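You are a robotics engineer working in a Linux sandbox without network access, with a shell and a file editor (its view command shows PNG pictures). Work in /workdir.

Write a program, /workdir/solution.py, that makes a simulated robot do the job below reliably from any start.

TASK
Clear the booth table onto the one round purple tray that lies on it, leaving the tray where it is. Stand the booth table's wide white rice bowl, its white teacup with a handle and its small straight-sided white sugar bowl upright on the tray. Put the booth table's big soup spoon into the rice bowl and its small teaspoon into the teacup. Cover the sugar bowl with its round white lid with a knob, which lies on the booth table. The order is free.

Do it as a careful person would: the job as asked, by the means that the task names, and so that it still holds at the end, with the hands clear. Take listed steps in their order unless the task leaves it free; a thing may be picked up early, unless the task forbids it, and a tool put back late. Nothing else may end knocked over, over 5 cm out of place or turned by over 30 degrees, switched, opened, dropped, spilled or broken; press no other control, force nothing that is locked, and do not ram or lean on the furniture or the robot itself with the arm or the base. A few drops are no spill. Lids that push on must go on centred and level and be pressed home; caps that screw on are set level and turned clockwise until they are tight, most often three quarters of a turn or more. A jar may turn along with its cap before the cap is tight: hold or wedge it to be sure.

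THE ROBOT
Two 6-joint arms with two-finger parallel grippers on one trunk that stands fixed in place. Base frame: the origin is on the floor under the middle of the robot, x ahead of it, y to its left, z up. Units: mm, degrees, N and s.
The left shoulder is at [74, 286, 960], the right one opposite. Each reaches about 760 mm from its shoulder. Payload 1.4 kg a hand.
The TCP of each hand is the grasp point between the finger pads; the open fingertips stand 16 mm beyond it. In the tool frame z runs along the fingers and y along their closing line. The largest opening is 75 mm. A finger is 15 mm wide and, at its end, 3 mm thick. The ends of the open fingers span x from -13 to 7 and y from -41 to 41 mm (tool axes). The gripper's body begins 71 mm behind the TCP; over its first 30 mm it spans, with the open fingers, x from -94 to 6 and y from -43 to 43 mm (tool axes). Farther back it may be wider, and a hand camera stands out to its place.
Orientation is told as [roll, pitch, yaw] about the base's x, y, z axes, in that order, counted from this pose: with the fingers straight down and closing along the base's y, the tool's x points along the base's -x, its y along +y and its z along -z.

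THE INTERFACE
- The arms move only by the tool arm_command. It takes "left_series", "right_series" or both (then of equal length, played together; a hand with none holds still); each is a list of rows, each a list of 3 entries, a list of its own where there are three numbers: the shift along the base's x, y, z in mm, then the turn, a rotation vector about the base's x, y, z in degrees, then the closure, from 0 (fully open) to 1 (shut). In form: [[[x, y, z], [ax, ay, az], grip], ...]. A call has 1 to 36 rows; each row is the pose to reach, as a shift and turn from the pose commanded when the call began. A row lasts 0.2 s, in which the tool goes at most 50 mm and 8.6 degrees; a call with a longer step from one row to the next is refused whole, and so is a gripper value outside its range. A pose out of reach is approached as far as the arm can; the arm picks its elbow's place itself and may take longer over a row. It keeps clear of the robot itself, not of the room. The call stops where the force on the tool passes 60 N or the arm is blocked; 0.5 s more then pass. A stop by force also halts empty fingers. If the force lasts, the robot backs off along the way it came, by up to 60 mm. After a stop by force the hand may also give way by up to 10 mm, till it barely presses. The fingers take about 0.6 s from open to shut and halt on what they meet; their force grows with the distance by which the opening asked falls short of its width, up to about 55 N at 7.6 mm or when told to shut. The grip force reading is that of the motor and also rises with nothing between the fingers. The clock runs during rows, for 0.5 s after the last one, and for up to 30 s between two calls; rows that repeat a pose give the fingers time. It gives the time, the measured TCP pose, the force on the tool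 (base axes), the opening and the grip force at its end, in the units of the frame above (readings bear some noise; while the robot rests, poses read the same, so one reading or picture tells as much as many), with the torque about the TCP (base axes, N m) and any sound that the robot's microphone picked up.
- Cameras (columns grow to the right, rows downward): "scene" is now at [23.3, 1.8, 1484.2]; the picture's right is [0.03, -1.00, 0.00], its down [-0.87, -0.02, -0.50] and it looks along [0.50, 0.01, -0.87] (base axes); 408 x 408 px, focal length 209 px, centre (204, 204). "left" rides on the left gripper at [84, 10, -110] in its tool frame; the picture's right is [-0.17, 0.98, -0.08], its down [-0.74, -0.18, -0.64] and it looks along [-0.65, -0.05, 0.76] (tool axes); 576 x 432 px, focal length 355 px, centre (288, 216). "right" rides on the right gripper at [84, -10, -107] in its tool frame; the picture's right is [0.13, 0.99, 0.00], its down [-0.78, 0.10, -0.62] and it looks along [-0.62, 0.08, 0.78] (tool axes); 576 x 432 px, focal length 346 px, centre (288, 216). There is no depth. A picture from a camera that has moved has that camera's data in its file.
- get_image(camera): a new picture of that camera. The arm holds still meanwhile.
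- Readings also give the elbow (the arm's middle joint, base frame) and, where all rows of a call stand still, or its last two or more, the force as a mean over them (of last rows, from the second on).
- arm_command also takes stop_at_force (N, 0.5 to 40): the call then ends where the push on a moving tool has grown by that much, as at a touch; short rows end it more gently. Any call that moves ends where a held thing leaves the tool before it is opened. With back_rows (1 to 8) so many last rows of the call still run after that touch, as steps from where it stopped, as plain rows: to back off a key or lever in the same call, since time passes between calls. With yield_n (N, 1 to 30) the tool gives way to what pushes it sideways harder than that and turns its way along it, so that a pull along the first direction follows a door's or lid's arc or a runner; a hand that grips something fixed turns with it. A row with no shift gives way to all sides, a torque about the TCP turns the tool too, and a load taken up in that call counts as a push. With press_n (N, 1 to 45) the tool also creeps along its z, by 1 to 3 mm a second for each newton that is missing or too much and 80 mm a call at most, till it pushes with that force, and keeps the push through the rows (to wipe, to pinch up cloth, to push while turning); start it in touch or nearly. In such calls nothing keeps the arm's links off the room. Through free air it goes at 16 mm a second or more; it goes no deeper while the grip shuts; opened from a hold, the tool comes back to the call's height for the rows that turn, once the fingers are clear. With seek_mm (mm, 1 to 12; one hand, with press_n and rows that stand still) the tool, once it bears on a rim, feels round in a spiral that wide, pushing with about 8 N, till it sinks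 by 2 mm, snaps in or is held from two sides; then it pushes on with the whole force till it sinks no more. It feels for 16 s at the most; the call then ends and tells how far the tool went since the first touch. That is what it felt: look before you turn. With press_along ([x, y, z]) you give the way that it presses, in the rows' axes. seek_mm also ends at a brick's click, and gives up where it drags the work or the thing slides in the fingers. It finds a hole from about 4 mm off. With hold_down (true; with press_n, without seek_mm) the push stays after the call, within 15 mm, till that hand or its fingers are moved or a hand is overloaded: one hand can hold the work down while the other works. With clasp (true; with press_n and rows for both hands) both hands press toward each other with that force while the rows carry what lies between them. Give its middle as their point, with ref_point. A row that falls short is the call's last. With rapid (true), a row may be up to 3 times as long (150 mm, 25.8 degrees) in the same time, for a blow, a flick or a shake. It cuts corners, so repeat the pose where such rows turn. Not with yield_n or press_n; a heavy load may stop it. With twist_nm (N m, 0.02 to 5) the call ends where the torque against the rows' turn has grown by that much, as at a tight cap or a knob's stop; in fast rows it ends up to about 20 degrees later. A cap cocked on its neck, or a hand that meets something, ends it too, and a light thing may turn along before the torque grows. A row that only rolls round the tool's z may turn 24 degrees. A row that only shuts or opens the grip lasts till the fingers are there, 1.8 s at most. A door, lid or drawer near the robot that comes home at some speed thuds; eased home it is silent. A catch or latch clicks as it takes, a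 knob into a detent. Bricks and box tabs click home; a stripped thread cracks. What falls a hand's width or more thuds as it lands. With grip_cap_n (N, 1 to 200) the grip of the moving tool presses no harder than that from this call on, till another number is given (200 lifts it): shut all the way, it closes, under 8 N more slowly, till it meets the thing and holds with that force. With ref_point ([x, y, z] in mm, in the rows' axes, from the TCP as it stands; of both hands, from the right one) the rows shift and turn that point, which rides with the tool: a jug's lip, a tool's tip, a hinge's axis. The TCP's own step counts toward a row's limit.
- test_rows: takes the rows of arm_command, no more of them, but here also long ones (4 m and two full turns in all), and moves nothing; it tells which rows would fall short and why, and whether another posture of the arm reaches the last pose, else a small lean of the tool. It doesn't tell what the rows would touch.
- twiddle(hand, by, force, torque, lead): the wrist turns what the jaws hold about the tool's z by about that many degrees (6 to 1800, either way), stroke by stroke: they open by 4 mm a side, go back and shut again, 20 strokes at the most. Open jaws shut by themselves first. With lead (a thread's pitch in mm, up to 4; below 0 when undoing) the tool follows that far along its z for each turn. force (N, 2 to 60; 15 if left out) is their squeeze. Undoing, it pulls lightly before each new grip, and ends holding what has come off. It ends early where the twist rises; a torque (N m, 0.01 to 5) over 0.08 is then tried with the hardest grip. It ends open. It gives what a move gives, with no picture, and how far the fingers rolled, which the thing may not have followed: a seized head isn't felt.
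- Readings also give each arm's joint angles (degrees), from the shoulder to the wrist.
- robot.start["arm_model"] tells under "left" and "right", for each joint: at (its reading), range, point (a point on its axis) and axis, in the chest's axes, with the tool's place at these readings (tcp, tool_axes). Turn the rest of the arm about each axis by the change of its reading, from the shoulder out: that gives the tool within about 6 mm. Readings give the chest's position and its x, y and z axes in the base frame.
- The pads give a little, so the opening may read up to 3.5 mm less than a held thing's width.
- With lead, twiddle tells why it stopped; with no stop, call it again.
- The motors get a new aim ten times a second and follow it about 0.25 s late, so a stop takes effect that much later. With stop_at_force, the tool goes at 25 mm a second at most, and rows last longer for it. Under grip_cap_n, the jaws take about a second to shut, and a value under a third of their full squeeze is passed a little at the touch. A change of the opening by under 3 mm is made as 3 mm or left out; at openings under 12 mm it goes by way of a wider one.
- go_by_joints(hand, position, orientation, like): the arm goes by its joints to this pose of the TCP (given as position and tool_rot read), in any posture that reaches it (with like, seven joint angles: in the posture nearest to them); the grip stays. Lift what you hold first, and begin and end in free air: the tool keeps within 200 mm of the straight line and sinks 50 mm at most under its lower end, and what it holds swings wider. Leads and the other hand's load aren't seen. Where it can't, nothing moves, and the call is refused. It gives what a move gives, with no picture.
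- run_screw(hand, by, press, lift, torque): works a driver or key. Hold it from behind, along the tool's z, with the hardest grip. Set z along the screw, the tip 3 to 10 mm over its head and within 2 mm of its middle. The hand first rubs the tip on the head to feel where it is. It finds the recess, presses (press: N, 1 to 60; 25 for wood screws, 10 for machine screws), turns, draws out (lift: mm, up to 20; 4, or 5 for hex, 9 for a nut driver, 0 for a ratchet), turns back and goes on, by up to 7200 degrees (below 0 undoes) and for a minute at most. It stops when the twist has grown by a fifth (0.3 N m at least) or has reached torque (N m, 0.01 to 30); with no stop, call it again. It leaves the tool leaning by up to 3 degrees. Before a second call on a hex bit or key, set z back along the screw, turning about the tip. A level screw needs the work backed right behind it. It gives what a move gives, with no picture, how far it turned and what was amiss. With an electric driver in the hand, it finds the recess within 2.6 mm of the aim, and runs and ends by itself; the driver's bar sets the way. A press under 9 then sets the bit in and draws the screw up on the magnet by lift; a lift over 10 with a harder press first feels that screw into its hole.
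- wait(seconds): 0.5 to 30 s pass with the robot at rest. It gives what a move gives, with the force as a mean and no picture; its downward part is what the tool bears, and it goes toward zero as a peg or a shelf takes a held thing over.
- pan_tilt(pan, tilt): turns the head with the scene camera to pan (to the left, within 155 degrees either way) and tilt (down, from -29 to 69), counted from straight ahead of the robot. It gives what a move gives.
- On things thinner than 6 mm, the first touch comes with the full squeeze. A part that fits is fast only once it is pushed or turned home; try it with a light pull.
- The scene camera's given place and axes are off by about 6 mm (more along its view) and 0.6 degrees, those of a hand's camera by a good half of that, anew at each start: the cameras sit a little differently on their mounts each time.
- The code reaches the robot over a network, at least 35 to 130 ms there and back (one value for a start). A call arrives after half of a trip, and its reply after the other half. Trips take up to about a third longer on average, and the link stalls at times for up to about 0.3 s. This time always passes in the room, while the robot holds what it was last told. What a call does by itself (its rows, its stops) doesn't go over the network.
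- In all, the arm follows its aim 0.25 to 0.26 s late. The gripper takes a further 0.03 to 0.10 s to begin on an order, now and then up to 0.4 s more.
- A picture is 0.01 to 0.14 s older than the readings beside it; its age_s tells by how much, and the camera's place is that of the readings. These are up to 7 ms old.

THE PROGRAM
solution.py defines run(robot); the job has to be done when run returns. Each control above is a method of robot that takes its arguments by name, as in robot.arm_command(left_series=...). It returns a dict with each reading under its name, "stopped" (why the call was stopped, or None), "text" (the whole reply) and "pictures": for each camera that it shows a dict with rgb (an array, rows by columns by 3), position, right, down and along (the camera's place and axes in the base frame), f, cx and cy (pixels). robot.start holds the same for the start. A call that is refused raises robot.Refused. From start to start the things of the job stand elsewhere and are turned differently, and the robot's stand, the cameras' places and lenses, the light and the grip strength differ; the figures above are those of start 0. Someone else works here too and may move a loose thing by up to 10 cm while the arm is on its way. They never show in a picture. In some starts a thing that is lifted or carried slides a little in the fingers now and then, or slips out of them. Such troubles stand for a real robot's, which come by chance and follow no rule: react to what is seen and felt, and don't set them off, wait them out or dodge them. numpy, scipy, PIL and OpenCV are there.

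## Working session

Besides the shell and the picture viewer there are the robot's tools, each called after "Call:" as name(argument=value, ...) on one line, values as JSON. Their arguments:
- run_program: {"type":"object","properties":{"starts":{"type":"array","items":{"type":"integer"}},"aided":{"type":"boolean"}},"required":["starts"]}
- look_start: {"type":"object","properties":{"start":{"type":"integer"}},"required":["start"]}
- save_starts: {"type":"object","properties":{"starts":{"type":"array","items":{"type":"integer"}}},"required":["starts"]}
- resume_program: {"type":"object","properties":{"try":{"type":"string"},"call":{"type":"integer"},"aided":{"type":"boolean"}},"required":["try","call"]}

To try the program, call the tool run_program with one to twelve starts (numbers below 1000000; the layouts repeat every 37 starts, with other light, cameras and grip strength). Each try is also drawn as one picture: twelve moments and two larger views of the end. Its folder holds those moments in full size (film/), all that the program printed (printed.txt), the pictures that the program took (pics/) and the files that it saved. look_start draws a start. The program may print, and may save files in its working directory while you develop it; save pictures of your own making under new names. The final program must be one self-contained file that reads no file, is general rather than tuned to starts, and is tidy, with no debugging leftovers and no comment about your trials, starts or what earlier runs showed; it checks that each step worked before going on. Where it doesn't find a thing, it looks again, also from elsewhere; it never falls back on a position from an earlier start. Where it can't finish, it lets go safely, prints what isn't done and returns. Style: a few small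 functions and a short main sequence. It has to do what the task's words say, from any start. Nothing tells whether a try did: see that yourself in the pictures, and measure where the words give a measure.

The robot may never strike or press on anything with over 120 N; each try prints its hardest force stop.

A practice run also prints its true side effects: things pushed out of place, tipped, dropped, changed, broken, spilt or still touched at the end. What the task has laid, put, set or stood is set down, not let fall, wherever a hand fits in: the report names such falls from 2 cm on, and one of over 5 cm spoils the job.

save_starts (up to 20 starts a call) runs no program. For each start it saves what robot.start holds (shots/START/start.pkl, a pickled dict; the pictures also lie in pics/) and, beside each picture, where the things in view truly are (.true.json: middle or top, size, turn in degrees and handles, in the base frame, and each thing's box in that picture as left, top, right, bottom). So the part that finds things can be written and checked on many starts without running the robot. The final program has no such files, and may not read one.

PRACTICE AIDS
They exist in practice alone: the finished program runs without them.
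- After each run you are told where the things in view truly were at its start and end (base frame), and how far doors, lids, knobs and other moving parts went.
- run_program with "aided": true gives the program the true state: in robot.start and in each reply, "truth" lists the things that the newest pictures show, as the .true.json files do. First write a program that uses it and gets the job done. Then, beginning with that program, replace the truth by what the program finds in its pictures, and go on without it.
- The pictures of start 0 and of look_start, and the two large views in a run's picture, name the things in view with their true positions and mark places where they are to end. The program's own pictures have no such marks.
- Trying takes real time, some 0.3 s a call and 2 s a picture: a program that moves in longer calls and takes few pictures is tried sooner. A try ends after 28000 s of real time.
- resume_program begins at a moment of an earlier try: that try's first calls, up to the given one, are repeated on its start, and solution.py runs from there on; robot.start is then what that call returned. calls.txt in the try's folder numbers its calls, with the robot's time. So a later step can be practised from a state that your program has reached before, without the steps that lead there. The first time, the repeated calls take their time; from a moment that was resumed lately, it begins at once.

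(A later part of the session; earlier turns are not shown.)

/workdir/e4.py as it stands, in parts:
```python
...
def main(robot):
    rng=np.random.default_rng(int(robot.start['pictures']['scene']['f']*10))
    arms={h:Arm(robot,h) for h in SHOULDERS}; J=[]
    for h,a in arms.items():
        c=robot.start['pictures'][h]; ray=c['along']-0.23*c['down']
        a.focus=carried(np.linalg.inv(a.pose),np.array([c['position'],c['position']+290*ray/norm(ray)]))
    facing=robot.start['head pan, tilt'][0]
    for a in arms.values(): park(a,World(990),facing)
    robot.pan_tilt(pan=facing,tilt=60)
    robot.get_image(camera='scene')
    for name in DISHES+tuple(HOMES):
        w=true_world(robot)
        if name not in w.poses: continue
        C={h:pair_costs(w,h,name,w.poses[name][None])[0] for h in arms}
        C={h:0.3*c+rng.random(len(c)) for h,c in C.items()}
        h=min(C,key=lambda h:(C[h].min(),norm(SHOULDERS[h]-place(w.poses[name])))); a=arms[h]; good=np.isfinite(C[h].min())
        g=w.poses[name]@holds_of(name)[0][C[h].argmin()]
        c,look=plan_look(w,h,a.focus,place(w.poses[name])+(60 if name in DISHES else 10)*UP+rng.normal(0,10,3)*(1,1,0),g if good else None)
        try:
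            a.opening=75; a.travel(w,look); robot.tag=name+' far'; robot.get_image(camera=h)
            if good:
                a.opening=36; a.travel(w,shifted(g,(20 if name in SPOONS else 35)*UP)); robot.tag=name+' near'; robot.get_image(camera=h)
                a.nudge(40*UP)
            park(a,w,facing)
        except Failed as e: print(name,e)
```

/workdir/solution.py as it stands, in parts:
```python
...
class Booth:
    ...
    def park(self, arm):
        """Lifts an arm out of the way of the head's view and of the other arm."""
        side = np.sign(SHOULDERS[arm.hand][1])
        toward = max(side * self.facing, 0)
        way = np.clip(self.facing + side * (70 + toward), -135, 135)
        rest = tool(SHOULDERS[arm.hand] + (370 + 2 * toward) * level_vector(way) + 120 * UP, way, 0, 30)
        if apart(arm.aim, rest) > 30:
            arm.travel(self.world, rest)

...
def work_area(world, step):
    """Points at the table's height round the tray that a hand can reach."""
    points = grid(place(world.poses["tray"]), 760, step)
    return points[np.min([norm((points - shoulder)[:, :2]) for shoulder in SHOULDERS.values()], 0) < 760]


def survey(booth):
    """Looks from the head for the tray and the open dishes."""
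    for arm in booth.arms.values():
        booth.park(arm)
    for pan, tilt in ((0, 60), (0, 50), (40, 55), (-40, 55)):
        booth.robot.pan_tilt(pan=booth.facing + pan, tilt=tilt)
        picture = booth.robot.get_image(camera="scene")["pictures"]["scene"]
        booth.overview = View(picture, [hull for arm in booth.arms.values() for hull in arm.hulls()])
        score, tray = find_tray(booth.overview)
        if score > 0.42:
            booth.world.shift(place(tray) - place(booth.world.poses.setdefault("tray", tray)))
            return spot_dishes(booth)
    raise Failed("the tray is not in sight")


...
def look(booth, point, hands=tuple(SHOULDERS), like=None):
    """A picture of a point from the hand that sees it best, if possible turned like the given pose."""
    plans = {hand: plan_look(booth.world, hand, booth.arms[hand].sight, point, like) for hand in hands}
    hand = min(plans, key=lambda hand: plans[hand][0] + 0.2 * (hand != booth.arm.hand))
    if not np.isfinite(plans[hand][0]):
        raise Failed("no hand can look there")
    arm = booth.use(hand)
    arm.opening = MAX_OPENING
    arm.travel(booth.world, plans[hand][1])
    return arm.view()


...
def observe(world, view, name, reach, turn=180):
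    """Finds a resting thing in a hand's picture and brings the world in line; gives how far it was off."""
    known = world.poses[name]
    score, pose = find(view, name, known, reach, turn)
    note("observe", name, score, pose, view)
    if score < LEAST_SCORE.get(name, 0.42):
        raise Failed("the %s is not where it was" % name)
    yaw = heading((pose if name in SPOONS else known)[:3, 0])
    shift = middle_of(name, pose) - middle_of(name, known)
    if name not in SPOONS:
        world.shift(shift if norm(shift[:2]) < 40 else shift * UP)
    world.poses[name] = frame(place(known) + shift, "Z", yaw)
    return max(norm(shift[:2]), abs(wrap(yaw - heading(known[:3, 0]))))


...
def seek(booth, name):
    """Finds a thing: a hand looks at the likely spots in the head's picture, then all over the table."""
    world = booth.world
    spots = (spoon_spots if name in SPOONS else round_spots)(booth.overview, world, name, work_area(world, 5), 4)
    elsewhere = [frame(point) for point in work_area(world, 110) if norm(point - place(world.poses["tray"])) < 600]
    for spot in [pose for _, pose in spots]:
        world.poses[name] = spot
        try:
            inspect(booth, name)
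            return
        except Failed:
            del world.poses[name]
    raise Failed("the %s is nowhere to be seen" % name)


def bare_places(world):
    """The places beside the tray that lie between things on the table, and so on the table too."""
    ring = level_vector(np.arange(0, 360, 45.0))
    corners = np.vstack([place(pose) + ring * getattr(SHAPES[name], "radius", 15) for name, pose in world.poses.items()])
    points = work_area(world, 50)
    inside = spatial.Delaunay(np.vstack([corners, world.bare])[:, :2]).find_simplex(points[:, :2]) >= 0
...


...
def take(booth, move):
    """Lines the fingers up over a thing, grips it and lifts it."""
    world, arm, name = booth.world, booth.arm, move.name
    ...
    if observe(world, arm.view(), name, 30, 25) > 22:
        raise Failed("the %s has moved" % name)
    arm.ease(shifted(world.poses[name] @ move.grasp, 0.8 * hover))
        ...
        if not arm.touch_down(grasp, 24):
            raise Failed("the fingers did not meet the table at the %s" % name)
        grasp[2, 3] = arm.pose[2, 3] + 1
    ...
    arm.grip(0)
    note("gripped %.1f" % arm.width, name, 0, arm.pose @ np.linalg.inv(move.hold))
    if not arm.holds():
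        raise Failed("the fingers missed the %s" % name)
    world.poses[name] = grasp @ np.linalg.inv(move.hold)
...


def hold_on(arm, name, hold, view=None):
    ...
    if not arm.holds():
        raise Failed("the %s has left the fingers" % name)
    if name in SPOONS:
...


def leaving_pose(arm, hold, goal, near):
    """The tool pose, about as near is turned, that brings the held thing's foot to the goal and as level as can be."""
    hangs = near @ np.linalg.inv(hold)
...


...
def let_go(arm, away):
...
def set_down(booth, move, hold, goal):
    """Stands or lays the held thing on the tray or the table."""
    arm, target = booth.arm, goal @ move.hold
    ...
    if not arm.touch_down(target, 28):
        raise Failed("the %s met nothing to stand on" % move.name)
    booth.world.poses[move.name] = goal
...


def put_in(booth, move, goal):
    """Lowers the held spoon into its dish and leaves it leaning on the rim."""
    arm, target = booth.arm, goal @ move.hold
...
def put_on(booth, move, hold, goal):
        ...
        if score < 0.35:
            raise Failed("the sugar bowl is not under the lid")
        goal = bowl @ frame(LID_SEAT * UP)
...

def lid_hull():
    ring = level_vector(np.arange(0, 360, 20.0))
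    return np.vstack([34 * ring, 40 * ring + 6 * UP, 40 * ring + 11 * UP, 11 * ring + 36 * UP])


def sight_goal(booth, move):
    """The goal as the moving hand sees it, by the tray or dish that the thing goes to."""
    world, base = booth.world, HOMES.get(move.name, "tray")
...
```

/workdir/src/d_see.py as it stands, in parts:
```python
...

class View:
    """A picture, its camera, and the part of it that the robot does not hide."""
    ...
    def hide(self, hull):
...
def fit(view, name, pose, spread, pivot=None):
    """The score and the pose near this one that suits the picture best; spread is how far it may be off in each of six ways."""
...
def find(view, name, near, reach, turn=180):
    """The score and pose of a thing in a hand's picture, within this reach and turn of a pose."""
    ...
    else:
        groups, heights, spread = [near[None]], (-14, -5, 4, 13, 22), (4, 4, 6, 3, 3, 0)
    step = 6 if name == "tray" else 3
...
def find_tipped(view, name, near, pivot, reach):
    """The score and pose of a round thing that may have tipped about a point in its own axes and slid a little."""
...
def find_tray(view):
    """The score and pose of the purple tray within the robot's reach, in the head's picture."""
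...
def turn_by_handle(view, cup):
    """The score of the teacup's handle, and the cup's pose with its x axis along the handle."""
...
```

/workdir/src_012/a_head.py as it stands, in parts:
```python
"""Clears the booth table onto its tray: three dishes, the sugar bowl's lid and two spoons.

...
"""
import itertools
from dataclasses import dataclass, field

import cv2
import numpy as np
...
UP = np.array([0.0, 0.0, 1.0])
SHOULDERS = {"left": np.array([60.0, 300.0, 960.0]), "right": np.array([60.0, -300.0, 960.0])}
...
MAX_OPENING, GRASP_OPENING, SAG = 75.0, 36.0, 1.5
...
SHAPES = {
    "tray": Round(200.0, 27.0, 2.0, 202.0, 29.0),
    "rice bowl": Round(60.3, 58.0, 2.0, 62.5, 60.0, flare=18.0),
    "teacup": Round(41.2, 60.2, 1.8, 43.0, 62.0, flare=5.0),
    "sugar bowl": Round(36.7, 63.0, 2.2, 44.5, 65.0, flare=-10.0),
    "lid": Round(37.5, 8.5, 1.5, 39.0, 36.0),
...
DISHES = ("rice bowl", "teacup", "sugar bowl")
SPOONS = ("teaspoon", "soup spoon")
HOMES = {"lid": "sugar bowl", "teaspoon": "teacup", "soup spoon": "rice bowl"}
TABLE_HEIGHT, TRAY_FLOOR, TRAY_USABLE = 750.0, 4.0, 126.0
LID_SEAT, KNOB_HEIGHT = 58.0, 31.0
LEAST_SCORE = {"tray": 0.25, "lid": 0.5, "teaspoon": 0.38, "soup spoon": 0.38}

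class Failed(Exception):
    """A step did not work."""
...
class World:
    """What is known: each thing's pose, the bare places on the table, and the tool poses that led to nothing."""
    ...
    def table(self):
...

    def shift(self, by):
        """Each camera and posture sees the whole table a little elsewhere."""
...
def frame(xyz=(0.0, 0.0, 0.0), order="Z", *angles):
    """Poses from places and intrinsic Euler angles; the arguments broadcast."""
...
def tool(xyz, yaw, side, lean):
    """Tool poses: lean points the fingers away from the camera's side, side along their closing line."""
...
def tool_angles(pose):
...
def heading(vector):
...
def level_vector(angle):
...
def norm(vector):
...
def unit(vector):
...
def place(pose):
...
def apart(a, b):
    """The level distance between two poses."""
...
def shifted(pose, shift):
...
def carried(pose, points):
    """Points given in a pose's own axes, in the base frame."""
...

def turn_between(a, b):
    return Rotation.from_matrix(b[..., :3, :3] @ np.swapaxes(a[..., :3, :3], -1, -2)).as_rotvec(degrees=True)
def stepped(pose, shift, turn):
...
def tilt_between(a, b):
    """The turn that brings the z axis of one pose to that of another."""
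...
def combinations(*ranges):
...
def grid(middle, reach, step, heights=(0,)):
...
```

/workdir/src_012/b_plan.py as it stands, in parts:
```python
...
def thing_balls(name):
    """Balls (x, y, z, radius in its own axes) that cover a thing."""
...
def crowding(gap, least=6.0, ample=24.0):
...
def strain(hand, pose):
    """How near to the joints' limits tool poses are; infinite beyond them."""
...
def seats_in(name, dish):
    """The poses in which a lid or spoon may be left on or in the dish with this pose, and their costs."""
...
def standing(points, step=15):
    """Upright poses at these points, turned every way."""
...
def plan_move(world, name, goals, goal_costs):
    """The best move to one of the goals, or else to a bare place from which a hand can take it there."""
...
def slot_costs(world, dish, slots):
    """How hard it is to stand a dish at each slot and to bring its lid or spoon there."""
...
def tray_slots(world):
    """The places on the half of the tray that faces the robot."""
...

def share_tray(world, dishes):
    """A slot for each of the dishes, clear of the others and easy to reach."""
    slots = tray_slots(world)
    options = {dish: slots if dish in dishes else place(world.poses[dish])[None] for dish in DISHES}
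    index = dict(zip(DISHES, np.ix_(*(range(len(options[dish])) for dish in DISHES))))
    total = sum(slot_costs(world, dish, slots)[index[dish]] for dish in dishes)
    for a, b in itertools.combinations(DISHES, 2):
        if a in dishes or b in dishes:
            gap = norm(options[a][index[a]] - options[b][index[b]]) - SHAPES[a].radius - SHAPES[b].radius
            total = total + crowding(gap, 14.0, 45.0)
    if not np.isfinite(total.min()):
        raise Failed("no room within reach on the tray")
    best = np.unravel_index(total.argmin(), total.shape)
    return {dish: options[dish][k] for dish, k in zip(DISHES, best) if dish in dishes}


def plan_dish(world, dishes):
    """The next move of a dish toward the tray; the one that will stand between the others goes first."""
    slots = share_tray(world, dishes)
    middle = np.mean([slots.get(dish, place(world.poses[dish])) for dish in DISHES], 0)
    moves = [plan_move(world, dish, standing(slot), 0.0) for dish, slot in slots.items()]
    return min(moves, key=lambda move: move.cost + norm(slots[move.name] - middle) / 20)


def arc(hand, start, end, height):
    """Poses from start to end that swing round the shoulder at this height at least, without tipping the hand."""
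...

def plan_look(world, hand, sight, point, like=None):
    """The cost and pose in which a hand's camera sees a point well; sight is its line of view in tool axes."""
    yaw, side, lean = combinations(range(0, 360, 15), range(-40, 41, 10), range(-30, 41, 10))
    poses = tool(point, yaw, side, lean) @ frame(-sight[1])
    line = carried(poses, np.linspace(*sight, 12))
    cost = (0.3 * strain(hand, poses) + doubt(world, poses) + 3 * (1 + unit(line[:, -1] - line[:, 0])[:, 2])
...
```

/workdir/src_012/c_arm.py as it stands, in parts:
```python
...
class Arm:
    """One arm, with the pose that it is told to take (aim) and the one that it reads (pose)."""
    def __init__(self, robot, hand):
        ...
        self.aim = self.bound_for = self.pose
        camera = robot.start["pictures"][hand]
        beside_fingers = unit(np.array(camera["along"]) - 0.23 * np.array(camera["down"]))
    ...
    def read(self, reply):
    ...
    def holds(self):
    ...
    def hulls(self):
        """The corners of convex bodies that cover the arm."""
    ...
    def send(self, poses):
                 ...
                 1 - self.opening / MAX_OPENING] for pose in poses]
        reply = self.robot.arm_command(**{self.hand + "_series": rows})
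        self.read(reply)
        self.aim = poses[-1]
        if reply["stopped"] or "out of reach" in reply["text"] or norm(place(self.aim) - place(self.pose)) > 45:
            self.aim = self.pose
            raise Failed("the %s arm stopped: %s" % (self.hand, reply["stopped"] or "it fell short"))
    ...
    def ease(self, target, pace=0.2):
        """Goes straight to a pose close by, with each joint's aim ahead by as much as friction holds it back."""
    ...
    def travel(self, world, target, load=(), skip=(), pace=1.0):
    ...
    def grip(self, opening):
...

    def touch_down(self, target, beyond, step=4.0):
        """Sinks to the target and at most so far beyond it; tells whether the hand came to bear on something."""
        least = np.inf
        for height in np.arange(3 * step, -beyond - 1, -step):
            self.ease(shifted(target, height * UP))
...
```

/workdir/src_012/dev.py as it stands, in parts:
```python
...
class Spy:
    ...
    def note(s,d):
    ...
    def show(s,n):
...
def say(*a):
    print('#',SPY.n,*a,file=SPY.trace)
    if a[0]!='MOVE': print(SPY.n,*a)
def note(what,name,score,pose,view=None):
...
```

View /workdir/v/a.png

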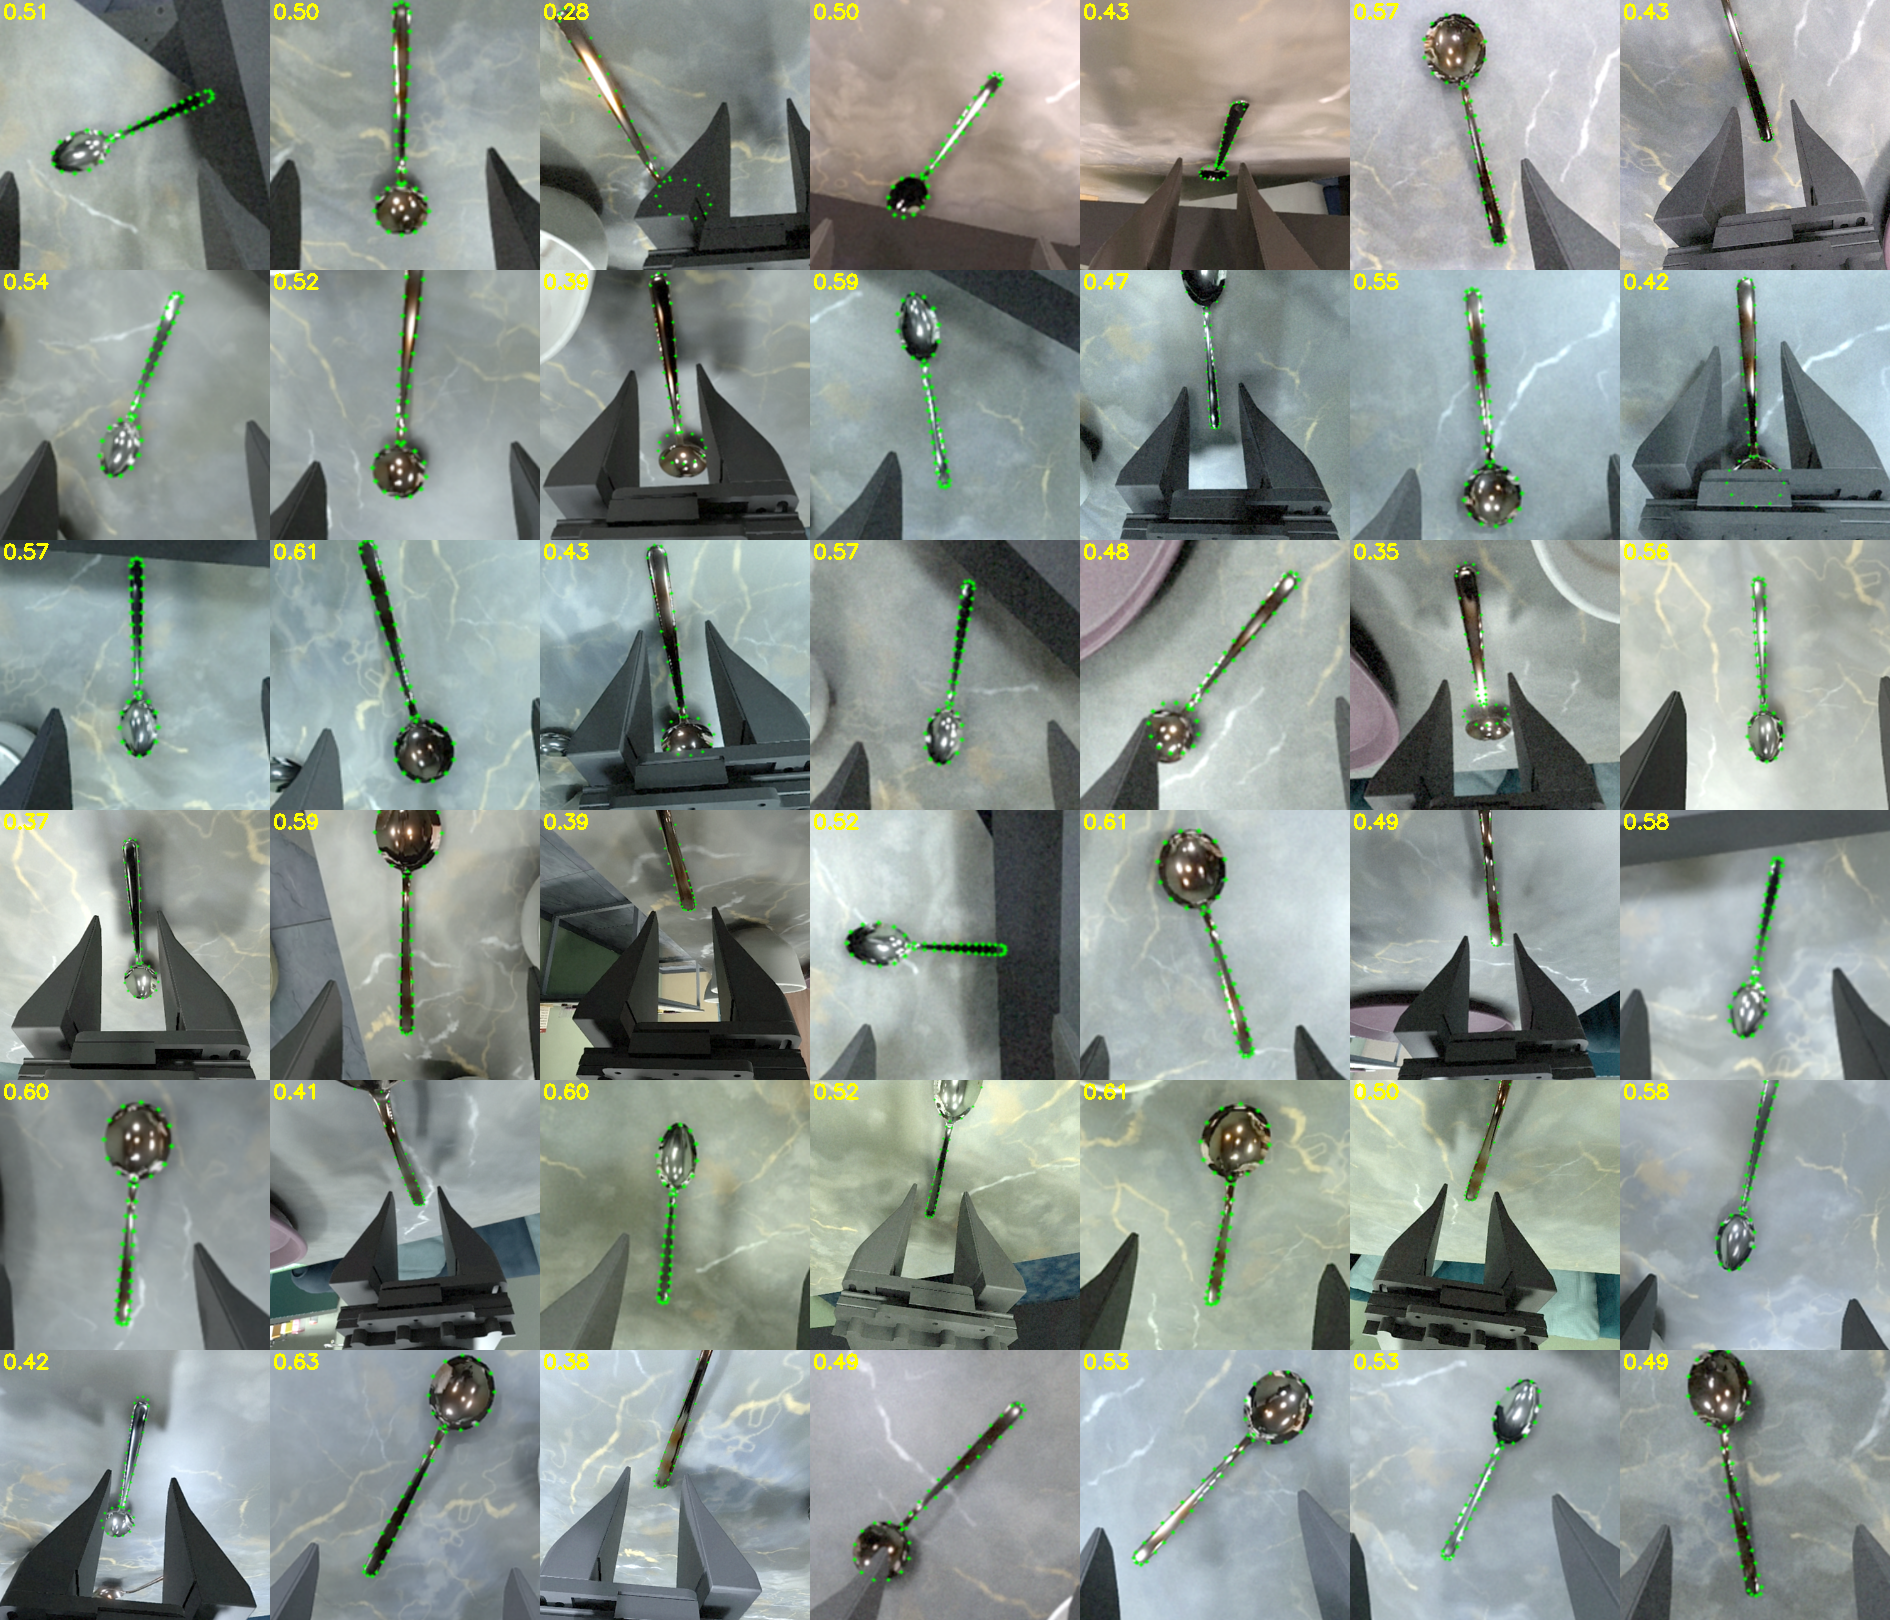

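```bash
cd /workdir && cat > src/e_job.py <<'EOF'


# ---------------------------------------------------------------- looking about

class Booth:
    """The robot, its arms, what it knows of the table and how far it has got."""

    def __init__(self, robot):
        self.robot, self.world, self.done, self.tries = robot, World(), set(), Counter()
        self.facing = robot.start["head pan, tilt"][0]
        self.arms = {hand: Arm(robot, hand) for hand in SHOULDERS}
        self.arm, self.move, self.overview = self.arms["right"], None, None

    def park(self, arm):
        """Lifts an arm out of the way of the head's view and of the other arm."""
        side = np.sign(SHOULDERS[arm.hand][1])
        toward = max(side * self.facing, 0)
        way = np.clip(self.facing + side * (70 + toward), -135, 135)
        rest = tool(SHOULDERS[arm.hand] + (370 + 2 * toward) * level_vector(way) + 120 * UP, way, 0, 30)
        if apart(arm.aim, rest) > 30:
            self.arm = arm
            arm.travel(self.world, rest)

    def use(self, hand):
        """Parks all arms but the named one."""
        for arm in self.arms.values():
            if arm.hand != hand:
                self.park(arm)
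        self.arm = self.arms.get(hand, self.arm)
        return self.arm


def work_area(world, step):
    """Points at the table's height round the tray that a hand can reach."""
    points = grid(place(world.poses["tray"]), 760, step)
    return points[np.min([norm((points - shoulder)[:, :2]) for shoulder in SHOULDERS.values()], 0) < 760]


def bare_places(world):
    """The places beside the tray that lie between things on the table, and so on the table too."""
    ring = level_vector(np.arange(0, 360, 45.0))
    corners = np.vstack([place(pose) + ring * getattr(SHAPES[name], "radius", 15) for name, pose in world.poses.items()])
    points = work_area(world, 50)
    inside = spatial.Delaunay(np.vstack([corners, world.bare])[:, :2]).find_simplex(points[:, :2], tol=0.01) >= 0
    return points[inside & (norm(points - place(world.poses["tray"])) > 260)]


def survey(booth):
    """Looks from the head for the tray, the open dishes and whatever has no known place."""
    world = booth.world
    booth.use(None)
    for pan, tilt in ((0, 60), (0, 50), (40, 55), (-40, 55)):
        booth.robot.pan_tilt(pan=booth.facing + pan, tilt=tilt)
        picture = booth.robot.get_image(camera="scene")["pictures"]["scene"]
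        booth.overview = View(picture, [hull for arm in booth.arms.values() for hull in arm.hulls()])
        score, tray = find_tray(booth.overview)
        if score > LEAST_SPOT:
            break
    else:
        raise Failed("the tray is not in sight")
    world.shift(place(tray) - place(world.poses.setdefault("tray", tray)))
    spot_dishes(booth)
    world.poses.update(share_spots(booth, [name for name in HOMES if name not in world.poses]))
    world.bare = bare_places(world)


def share_spots(booth, names):
    """The poses of those of the things that the head's picture shows, no two at one spot."""
    points = work_area(booth.world, 5)
    options = [likely_spots(booth.overview, booth.world, name, points, 3) + [(LEAST_SPOT, None)] for name in names]

    def worth(choice):
        poses = [pose for _, pose in choice if pose is not None]
        return sum(score for score, _ in choice) - sum(apart(a, b) < 50 for a, b in itertools.combinations(poses, 2))

    best = max(itertools.product(*options), key=worth)
    for name, (score, pose) in zip(names, best): note("survey", name, score, pose)
    return {name: pose for name, (_, pose) in zip(names, best) if pose is not None}


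def spot_dishes(booth):
    """Notes where the open dishes are and which of them stand on the tray's floor."""
    world = booth.world
    names = [dish for name, dish in HOMES.items() if not world.is_raised(name)]
    before = {name: world.poses.pop(name, np.eye(4)) for name in names}
    booth.done -= set(names)
    for name, pose in share_spots(booth, names).items():
        out = apart(pose, world.poses["tray"])
        world.poses[name] = frame(place(pose) + TRAY_FLOOR * UP * (out < SHAPES["tray"].rim), "Z", heading(before[name][:3, 0]))
        if out < TRAY_FLAT:
            booth.done.add(name)


def look(booth, point, hands=tuple(SHOULDERS), like=None):
    """A picture of a point from the hand that sees it best, if possible turned like the given pose."""
    plans = {hand: plan_look(booth.world, hand, booth.arms[hand].sight, point, like) for hand in hands}
    hand = min(plans, key=lambda hand: plans[hand][0] + 0.2 * (hand != booth.arm.hand))
    if not np.isfinite(plans[hand][0]):
        raise Failed("no hand can look there")
    arm = booth.use(hand)
    arm.opening = MAX_OPENING
    arm.travel(booth.world, plans[hand][1])
    return arm.view()


def observe(world, view, name, reach, turn=180, leeway=1.0):
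    """Finds a resting thing in a hand's picture and brings the world in line; gives how far it was off."""
    known = world.poses[name]
    score, pose = find(view, name, known, reach, turn)
    note("observe", name, score, pose, view)
    if score < leeway * LEAST_SCORE[name]:
        raise Failed("the %s is not where it was" % name)
    shift = top_of(name, pose) - top_of(name, known)
    if name not in SPOONS:
        world.shift(shift if norm(shift[:2]) < 28 or name == "tray" else shift * UP)
    world.poses[name] = frame(place(known) + shift, "Z", heading((pose if name in SPOONS else known)[:3, 0]))
    return norm(shift[:2])


def inspect(booth, name, hands=tuple(SHOULDERS), like=None):
    """Looks at a resting thing from above and notes its pose."""
    world = booth.world
    view = look(booth, top_of(name, world.poses[name]), hands, like)
    observe(world, view, name, 60)
    if name == "teacup":
        score, world.poses[name] = turn_by_handle(view, world.poses[name])
        note("handle", name, score, world.poses[name])


def places_to_try(booth, name):
    """Where a thing was, the likely spots in the head's picture, and then those in wide pictures from the hands."""
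    world = booth.world
    if name in world.poses:
        yield world.poses[name]
    yield from (pose for _, pose in likely_spots(booth.overview, world, name, work_area(world, 5), 3))
    for out, swing in ((270, 0), (400, 45), (400, -45), (650, 30), (650, -30), (600, 0)):
        middle = out * level_vector(heading(place(world.poses["tray"])) + swing) + world.table * UP
        with suppress(Failed):
            view = look(booth, middle + 120 * UP)
            yield from (pose for score, pose in likely_spots(view, world, name, grid(middle, 260, 5), 2) if score > 0.25)


def locate(booth, name):
    """Has a hand look at one place after another till it sees the thing."""
    world = booth.world
    for pose in places_to_try(booth, name):
        world.poses[name] = pose
        with suppress(Failed):
            inspect(booth, name)
            others = [other for other in world.poses if other not in (name, "tray", HOMES.get(name))]
            if all(apart(world.poses[name], world.poses[other]) > 40 for other in others):
                return
        del world.poses[name]
    booth.tries[name] += MAX_TRIES // 2
    raise Failed("the %s is nowhere to be seen" % name)


def sight_goal(booth, move):
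    """The goal as the moving hand sees it, by the tray or dish that the thing goes to."""
    world, base = booth.world, HOMES.get(move.name, "tray")
    offset = place(move.goal) - place(world.poses[base])
    point = top_of(base, world.poses[base]) + (0.6 * offset if base == "tray" else 0)
    observe(world, look(booth, point, [move.hand], move.goal @ move.hold), base, 36)
    return shifted(move.goal, place(world.poses[base]) + offset - place(move.goal))


# ---------------------------------------------------------------- taking and leaving

def take(booth, move):
    """Lines the fingers up over a thing, grips it and lifts it."""
    world, arm, name = booth.world, booth.arm, move.name
    arm.opening, hover = GRASP_OPENING, (25 if name in SPOONS else 36) * UP
    arm.travel(world, shifted(world.poses[name] @ move.grasp, hover))
    observe(world, arm.view(), name, 27, 25, CLOSE_UP)
    arm.ease(shifted(world.poses[name] @ move.grasp, 0.8 * hover))
    if observe(world, arm.view(), name, 15, 15, CLOSE_UP) > 14:
        raise Failed("the %s has moved" % name)
    grasp = world.poses[name] @ move.grasp
    if name in SPOONS:
        if not arm.touch_down(grasp, 28):
            raise Failed("the fingers did not meet the table at the %s" % name)
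        grasp[2, 3] = arm.pose[2, 3] + 1
    arm.ease(grasp)
    arm.grip(0)
    note("gripped %.1f" % arm.width, name, 0, arm.pose @ np.linalg.inv(move.hold))
    if not arm.holds():
        raise Failed("the fingers missed the %s" % name)
    world.poses[name] = grasp @ np.linalg.inv(move.hold)
    arm.ease(shifted(grasp, 28 * UP))


def carry(booth, move, target):
    """Takes the held thing to where the tool has this pose."""
    arm, balls = booth.arm, thing_balls(move.name)
    load = np.column_stack([carried(np.linalg.inv(move.hold), balls[:, :3]), balls[:, 3]])
    if arm.holds():
        arm.travel(booth.world, target, [load], (move.name,), 0.6)
    if not arm.holds():
        raise Failed("the %s has left the fingers" % move.name)


def true_hold(arm, view, name, hold):
    """The hold on a round thing as the picture shows it."""
    pinch = carried(hold, np.array([(-3.0, 0.0, 8.0)]))[0]
    score, pose = find_tipped(view, name, arm.pose @ np.linalg.inv(hold), pinch, 6)
    note("held", name, score, pose, view)
    return np.linalg.inv(pose) @ arm.pose if score > CLOSE_UP * LEAST_SCORE[name] else hold


def leaving_pose(arm, hold, goal, near):
    """The tool pose, about as near is turned, that brings the held thing's foot to the goal and as level as can be."""
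    hangs = near @ np.linalg.inv(hold)
    tilt = tilt_between(hangs, goal)
    for most in (12.0, 8.0, 4.0, 0.0):
        pose = stepped(hangs, place(goal) - place(hangs), unit(tilt) * min(norm(tilt), most)) @ hold
        if np.isfinite(strain(arm.hand, shifted(pose, 15 * UP))):
            break
    return pose


def set_down(booth, move, goal):
    """Stands or lays the held thing on the tray or the table."""
    arm, target = booth.arm, goal @ move.hold
    carry(booth, move, shifted(target, 42 * UP))
    if move.name not in SPOONS:
        target = leaving_pose(arm, true_hold(arm, arm.view(), move.name, move.hold), goal, target)
    arm.ease(shifted(target, 28 * UP))
    if not arm.touch_down(target, 28):
        raise Failed("the %s met nothing to stand on" % move.name)
    booth.world.poses[move.name] = goal
    note("down", move.name, 0, arm.pose @ np.linalg.inv(move.hold))
    arm.ease(shifted(arm.pose, 0.5 * UP))
    arm.let_go(40 * UP)


def put_in(booth, move, goal):
    """Lowers the held spoon into its dish and leaves it leaning on the rim."""
    world, arm, dish = booth.world, booth.arm, HOMES[move.name]
    target = goal @ move.hold
    carry(booth, move, shifted(target, 75 * UP))
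    view = arm.view()
    note("below", dish, *find(view, dish, world.poses[dish], 27), view)
    note("goal", move.name, 0, goal)
    arm.ease(shifted(target, 55 * UP))
    arm.ease(shifted(target, 22 * UP))
    touched = arm.touch_down(target, 8)
    note("down %s" % touched, move.name, 0, arm.pose @ np.linalg.inv(move.hold), arm.view())
    world.poses[move.name] = goal
    arm.let_go(-40 * arm.pose[:3, 2])
    view = look(booth, top_of(dish, world.poses[dish]))
    note("after", dish, *find(view, dish, world.poses[dish], 27), view)


def line_up_lid(arm, move, bowl):
    """Brings the held lid over the sugar bowl's rim, both in one picture; gives the bowl's pose and the tool's at the seat."""
    hold, target = move.hold, move.goal @ move.hold
    for reach, height in ((27, 34), (6, 26), (6, 14)):
        view = arm.view()
        hold = true_hold(arm, view, "lid", hold)
        view.hide(carried(arm.pose @ np.linalg.inv(hold), lid_hull()))
        score, seen = find(view, "sugar bowl", bowl, reach) if reach > 6 else fit(view, "sugar bowl", bowl, (1, 1, 1, 0.5, 0.5, 0))
        note("under", "sugar bowl", score, seen, view)
        if score < CLOSE_UP * LEAST_SCORE["sugar bowl"]:
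            raise Failed("the sugar bowl is not under the lid")
        bowl = seen
        target = leaving_pose(arm, hold, bowl @ frame(LID_SEAT * UP), move.goal @ move.hold)
        arm.ease(shifted(target, height * bowl[:3, 2]))
    return bowl, target


def put_on(booth, move, goal):
    """Sets the held lid on the sugar bowl and sees that it lies level in the rim."""
    world, arm = booth.world, booth.arm
    carry(booth, move, shifted(goal @ move.hold, 48 * UP))
    bowl, target = line_up_lid(arm, move, shifted(goal, -LID_SEAT * UP))
    for height in (8, 3, -2):
        arm.ease(shifted(target, height * bowl[:3, 2]), 0.1)
        say("   lid at", height, place(arm.pose) - place(target), SPY.show("lid"), SPY.show("sugar bowl"))
    world.shift(place(bowl) - place(world.poses["sugar bowl"]))
    world.poses["lid"] = frame(place(bowl) + LID_SEAT * UP)
    arm.let_go(28 * UP)
    view = arm.view()
    score, lid = find_tipped(view, "lid", bowl @ frame(LID_SEAT * UP), SHAPES["lid"].height * UP, 9)
    note("seated", "lid", score, lid, view)
    say("   lid tilt", norm(tilt_between(bowl, lid)).round(1), carried(np.linalg.inv(bowl) @ lid, 8.5 * UP[None])[0], SPY.show("lid"), SPY.show("sugar bowl"))
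    if score < CLOSE_UP * LEAST_SCORE["lid"] or norm(tilt_between(bowl, lid)) > 4.5:
        raise Failed("the lid does not lie level on the sugar bowl")


def carry_out(booth, move):
    """Looks at the goal and at the thing with the hand that moves it, takes it and leaves it."""
    world, name, planned = booth.world, move.name, booth.world.poses[move.name]
    booth.move = move
    goal = sight_goal(booth, move) if move.final and not world.is_raised(name) else None
    inspect(booth, name, [move.hand], planned @ move.grasp)
    if apart(planned, world.poses[name]) > 40 or norm(turn_between(planned, world.poses[name])) > 25:
        raise Failed("the %s has moved" % name)
    take(booth, move)
    if goal is None:
        goal = shifted(move.goal, place(world.poses[name] @ move.hold) - place(planned @ move.grasp))
    leave = set_down if name in DISHES or not move.final else put_in if name in SPOONS else put_on
    leave(booth, move, goal)


def recover(booth):
    """After a step has failed: puts back what the hand still holds, else lowers it where it is, and lifts the hand."""
    world, arm, move = booth.world, booth.arm, booth.move
    world.failed.append(arm.bound_for)
    with suppress(Failed):
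        if arm.holds():
            set_down(booth, move, world.poses[move.name])
    with suppress(Failed):
        if arm.holds():
            arm.touch_down(arm.pose, arm.pose[2, 3] - world.table)
    with suppress(Failed):
        arm.let_go(30 * UP)


# ---------------------------------------------------------------- the job

def next_move(booth):
    """The next move that the job needs, or None: the dishes first, then the lid and the spoons."""
    world = booth.world
    left = [name for name in JOB if name not in booth.done and booth.tries[name] < MAX_TRIES
            and (name in DISHES or HOMES[name] in booth.done)]
    dishes = [name for name in left if name in DISHES]
    if not left:
        return None
    if not dishes:
        locate(booth, left[0])
        return plan_move(world, left[0], *seats_in(left[0], world.poses[HOMES[left[0]]]))
    for name in dishes:
        if name not in world.poses or (name == "teacup" and not booth.tries):
            locate(booth, name)
    return plan_dish(world, dishes)


def step(booth):
    """Looks the table over and moves one thing; tells whether there was any to move."""
    survey(booth)
    move = next_move(booth)
    if move is None:
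        return False
    booth.tries[move.name] += 1
    say("MOVE", move.name, move.hand, "%.1f" % move.cost, "" if move.final else "RELAY", tool_angles(booth.world.poses[move.name] @ move.grasp), tool_angles(move.goal @ move.hold))
    if not np.isfinite(move.cost):
        raise Failed("no hand can move the %s" % move.name)
    carry_out(booth, move)
    if move.final and move.name in HOMES:
        booth.done.add(move.name)
    return True


def run(robot):
    booth = Booth(robot)
    for _ in range(MAX_STEPS):
        try:
            if not step(booth):
                break
        except Failed as trouble:
            say("Trouble:", trouble)
            recover(booth)
    for name in JOB:
        if name not in booth.done:
            print("Not done: the %s is not %s the %s." % (name, "in" if name in SPOONS else "on", HOMES.get(name, "tray")))
EOF
python3 - <<'EOF'
s=open('/workdir/src/a_head.py').read()
s=s.replace('import itertools\n','import itertools\nfrom collections import Counter\nfrom contextlib import suppress\n')
s=s.replace('''TABLE_HEIGHT, TRAY_FLOOR, TRAY_USABLE = 750.0, 4.0, 126.0''','''JOB = DISHES + tuple(HOMES)
TABLE_HEIGHT, TRAY_FLOOR, TRAY_USABLE, TRAY_FLAT = 750.0, 4.0, 126.0, 146.0''')
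s=s.replace('''LEAST_SCORE = {"tray": 0.25, "lid": 0.5, "teaspoon": 0.38, "soup spoon": 0.38}''','''LEAST_SCORE = {"tray": 0.25, "lid": 0.5, **dict.fromkeys(DISHES, 0.5), **dict.fromkeys(SPOONS, 0.38)}
LEAST_SPOT, CLOSE_UP = 0.4, 0.65
MAX_TRIES, MAX_STEPS = 6, 12''')
s=s.replace('''    def shift(self, by):''','''    def is_raised(self, name):
        """Whether a lid or spoon is known to lie on or in a dish."""
        return name in self.poses and self.poses[name][2, 3] > self.table + 35

    def shift(self, by):''')
s=s.replace('''def turn_between''','''def top_of(name, pose):
    """The middle of a rim, of the lid's knob or of a spoon."""
    return carried(pose, (8.0 if name in SPOONS else KNOB_HEIGHT if name == "lid" else SHAPES[name].height) * UP[None])[0]


def turn_between''',1)
open('/workdir/src/a_head.py','w').write(s)
s=open('/workdir/src/d_see.py').read()
s=s.replace('''groups, heights, spread = [near[None]], (-14, -5, 4, 13, 22), (4, 4, 6, 3, 3, 0)''','''groups, heights, spread = [near[None]], (-14, -5, 4, 13, 22), (4, 4, 6, 4, 4, 0)''')
s=s.replace('''class View:''','''def lid_hull():
    ring = level_vector(np.arange(0, 360, 20.0))
    return np.vstack([34 * ring, 40 * ring + 6 * UP, 40 * ring + 11 * UP, 11 * ring + 36 * UP])


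class View:''')
s=s.rstrip('\n')+'''


def likely_spots(view, world, name, points, count):
    return (spoon_spots if name in SPOONS else round_spots)(view, world, name, points, count)
'''
open('/workdir/src/d_see.py','w').write(s)
s=open('/workdir/src/c_arm.py').read()
s=s.replace('''        reply = self.robot.arm_command(**{self.hand + "_series": rows})
''','''        try:
            reply = self.robot.arm_command(**{self.hand + "_series": rows})
        except self.robot.Refused as refusal:
            raise Failed("the %s arm refused: %s" % (self.hand, refusal)) from None
''')
s=s.replace('''    def touch_down''','''    def let_go(self, away):
        self.grip(self.width + 16)
        self.ease(shifted(self.pose, away))

    def touch_down''')
s=s.replace("np.arange(3 * step, -beyond - 1, -step)","np.arange(4 * step, -beyond - 1, -step)")
open('/workdir/src/c_arm.py','w').write(s)
s=open('/workdir/src/b_plan.py').read()
a=s.index('def share_tray'); b=s.index('def arc(')
s=s[:a]+'''def share_tray(world, dishes):
    """A place for every known dish: a slot for the named ones, clear of the others and easy to reach."""
    slots = tray_slots(world)
    options = {dish: slots if dish in dishes else place(world.poses[dish])[None] for dish in DISHES if dish in world.poses}
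    index = dict(zip(options, np.ix_(*(range(len(places)) for places in options.values()))))
    total = sum(slot_costs(world, dish, slots)[index[dish]] for dish in dishes)
    for a, b in itertools.combinations(options, 2):
        if a in dishes or b in dishes:
            gap = norm(options[a][index[a]] - options[b][index[b]]) - SHAPES[a].radius - SHAPES[b].radius
            total = total + crowding(gap, 14.0, 45.0)
    if not np.isfinite(total.min()):
        raise Failed("there is no room within reach on the tray")
    return {dish: options[dish][k] for dish, k in zip(options, np.unravel_index(total.argmin(), total.shape))}


def plan_dish(world, dishes):
    """The next move of a dish toward the tray; the one that will stand between the others goes first."""
    slots = share_tray(world, dishes)
    middle = np.mean(list(slots.values()), 0)
    moves = [plan_move(world, dish, standing(slots[dish]), 0.0) for dish in dishes]
    return min(moves, key=lambda move: move.cost + norm(slots[move.name] - middle) / 20)


'''+s[b:]
s=s.replace('\n\n\n\ndef plan_look','\n\n\ndef plan_look')
open('/workdir/src/b_plan.py','w').write(s)
s=open('/workdir/src/dev.py').read()
s=s.replace("if a[0]!='MOVE': print(SPY.n,*a)","if a[0] not in('MOVE','   lid at'): print(SPY.n,*a)")
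open('/workdir/src/dev.py','w').write(s)
EOF
bash build.sh
```

```text
(no output)
```

Call:
run_program(starts=[0,1,2,3], aided=true)

```text
start 0: the program ran to its end; ended at 372 s after 196 calls; force stops 0; side effects: used soup spoon was let fall 3 cm into its place; picture: runs/013_start0/film.png
truly, at the start (base frame, mm): used rice bowl middle [500.0, -204.0, 779.0], turned -30.0 degrees; tray top [746.0, -49.0, 753.0], turned 61.0 degrees; used teacup middle [350.0, -115.0, 780.0], turned 103.0 degrees; sugar bowl middle [444.0, 28.0, 782.0], turned 61.0 degrees; sugar bowl lid middle [596.0, -339.0, 768.0], turned 43.0 degrees; used soup spoon middle [543.0, 274.0, 759.0], turned -132.0 degrees; teaspoon middle [264.0, 190.0, 757.0], turned -174.0 degrees; ordering sticker middle [599.0, -369.0, 750.0], turned -42.0 degrees
truly, at the end (base frame, mm): used rice bowl middle [612.0, -50.0, 783.0], turned -76.0 degrees; tray top [746.0, -49.0, 753.0], turned 61.0 degrees; used teacup middle [675.0, 69.0, 784.0], turned 176.0 degrees; sugar bowl middle [699.0, -174.0, 786.0], turned -16.0 degrees; sugar bowl lid middle [685.0, -180.0, 836.0], turned -2.0 degrees; used soup spoon middle [657.0, -29.0, 807.0], turned -149.0 degrees; teaspoon middle [714.0, 52.0, 808.0], turned 148.0 degrees
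37 Trouble: the sugar bowl is not where it was
114    lid tilt 1.2 [-2.2 -7.  71.4] ([685.0, -180.0, 836.0], -2.0, 0, [818.0, 854.0]) ([699.0, -174.0, 786.0], -16.0, 0, [753.0, 818.0])
real 430s

start 1: the program ran to its end; ended at 465 s after 236 calls; force stops 0; side effects: none; picture: runs/013_start1/film.png
truly, at the start (base frame, mm): used rice bowl middle [481.0, 14.0, 785.0], turned 119.0 degrees; tray top [726.0, -125.0, 759.0], turned 48.0 degrees; used teacup middle [370.0, -56.0, 786.0], turned 161.0 degrees; sugar bowl middle [474.0, -260.0, 787.0], turned -34.0 degrees; sugar bowl lid middle [583.0, -373.0, 773.0], turned 39.0 degrees; used soup spoon middle [438.0, 206.0, 764.0], turned -5.0 degrees; teaspoon middle [204.0, 51.0, 762.0], turned 5.0 degrees
truly, at the end (base frame, mm): used rice bowl middle [642.0, -35.0, 789.0], turned 167.0 degrees; tray top [726.0, -125.0, 759.0], turned 48.0 degrees; used teacup middle [709.0, -253.0, 790.0], turned 177.0 degrees; sugar bowl middle [614.0, -186.0, 791.0], turned -31.0 degrees; sugar bowl lid middle [613.0, -186.0, 835.0], turned 69.0 degrees; used soup spoon middle [608.0, -70.0, 812.0], turned 46.0 degrees; teaspoon middle [751.0, -242.0, 813.0], turned -151.0 degrees
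62 Trouble: the teacup has moved
116    lid tilt 3.9 [ 4.2  0.2 63.8] ([613.0, -186.0, 835.0], 69.0, 0, [817.0, 853.0]) ([614.0, -186.0, 791.0], -31.0, 0, [759.0, 824.0])
126 Trouble: the teaspoon is not where it was
real 553s

start 2: the program ran to its end; ended at 462 s after 227 calls; force stops 0; side effects: none; picture: runs/013_start2/film.png
truly, at the start (base frame, mm): used rice bowl middle [496.0, -242.0, 782.0], turned 135.0 degrees; tray top [772.0, -111.0, 756.0], turned 21.0 degrees; used teacup middle [342.0, -109.0, 783.0], turned -46.0 degrees; sugar bowl middle [411.0, 6.0, 785.0], turned 30.0 degrees; sugar bowl lid middle [599.0, -382.0, 771.0], turned 39.0 degrees; used soup spoon middle [606.0, 233.0, 761.0], turned 64.0 degrees; teaspoon middle [198.0, 188.0, 759.0], turned 153.0 degrees
truly, at the end (base frame, mm): used rice bowl middle [699.0, -4.0, 786.0], turned 62.0 degrees; tray top [772.0, -111.0, 756.0], turned 21.0 degrees; used teacup middle [721.0, -239.0, 787.0], turned -155.0 degrees; sugar bowl middle [647.0, -139.0, 789.0], turned 28.0 degrees; sugar bowl lid middle [601.0, -377.0, 771.0], turned 26.0 degrees; used soup spoon middle [606.0, 233.0, 761.0], turned 64.0 degrees; teaspoon middle [198.0, 188.0, 759.0], turned 153.0 degrees; ordering sticker middle [600.0, -412.0, 752.0], turned -46.0 degrees; serving tray middle [772.0, -111.0, 766.0], turned 21.0 degrees
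37 Trouble: the rice bowl is not where it was
  !! 49 ["right hand out of reach, approached as far as the arm can: row 2 (row 2: the arm would meet the robot's body; short by 6.0 mm and 0.0 degrees)"]
49 Trouble: the right arm stopped: it fell short
85 Trouble: the teacup has moved
  !! 95 ["right hand out of reach, approached as far as the arm can: row 9 (row 9: the arm would meet the robot's body; short by 5.0 mm and 0.0 degrees)"]
95 Trouble: the right arm stopped: it fell short
108 Trouble: the teacup has moved
121 Trouble: the teacup has moved
169 Trouble: the sugar bowl is not under the lid
195 Trouble: the fingers missed the lid
217 Trouble: the sugar bowl is not under the lid
Not done: the lid is not on the sugar bowl.
Not done: the teaspoon is not in the teacup.
Not done: the soup spoon is not in the rice bowl.
real 534s

start 3: the program ran to its end; ended at 498 s after 248 calls; force stops 0; side effects: none; picture: runs/013_start3/film.png
truly, at the start (base frame, mm): used rice bowl middle [431.0, 197.0, 790.0], turned 12.0 degrees; tray top [753.0, 6.0, 764.0], turned 53.0 degrees; used teacup middle [329.0, 55.0, 791.0], turned 5.0 degrees; sugar bowl middle [524.0, -163.0, 792.0], turned -126.0 degrees; sugar bowl lid middle [636.0, -262.0, 778.0], turned 48.0 degrees; used soup spoon middle [504.0, 328.0, 769.0], turned 32.0 degrees; teaspoon middle [260.0, 193.0, 767.0], turned 17.0 degrees; ordering sticker middle [642.0, -291.0, 760.0], turned -37.0 degrees
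truly, at the end (base frame, mm): used rice bowl middle [696.0, 111.0, 794.0], turned 26.0 degrees; tray top [753.0, 6.0, 764.0], turned 53.0 degrees; used teacup middle [751.0, -106.0, 795.0], turned -45.0 degrees; sugar bowl middle [624.0, -19.0, 796.0], turned -121.0 degrees; sugar bowl lid middle [625.0, -19.0, 840.0], turned 47.0 degrees; used soup spoon middle [694.0, 160.0, 817.0], turned -84.0 degrees; teaspoon middle [295.0, 81.0, 767.0], turned -152.0 degrees
100    lid tilt 3.5 [-2.2 -1.7 67. ] ([625.0, -19.0, 840.0], 47.0, 0, [822.0, 858.0]) ([624.0, -19.0, 796.0], -121.0, 0, [764.0, 829.0])
138 Trouble: the teaspoon is not where it was
153 Trouble: the teaspoon is not where it was
168 Trouble: the teaspoon is not where it was
183 Trouble: the teaspoon is not where it was
Not done: the teaspoon is not in the teacup.
real 625s
```

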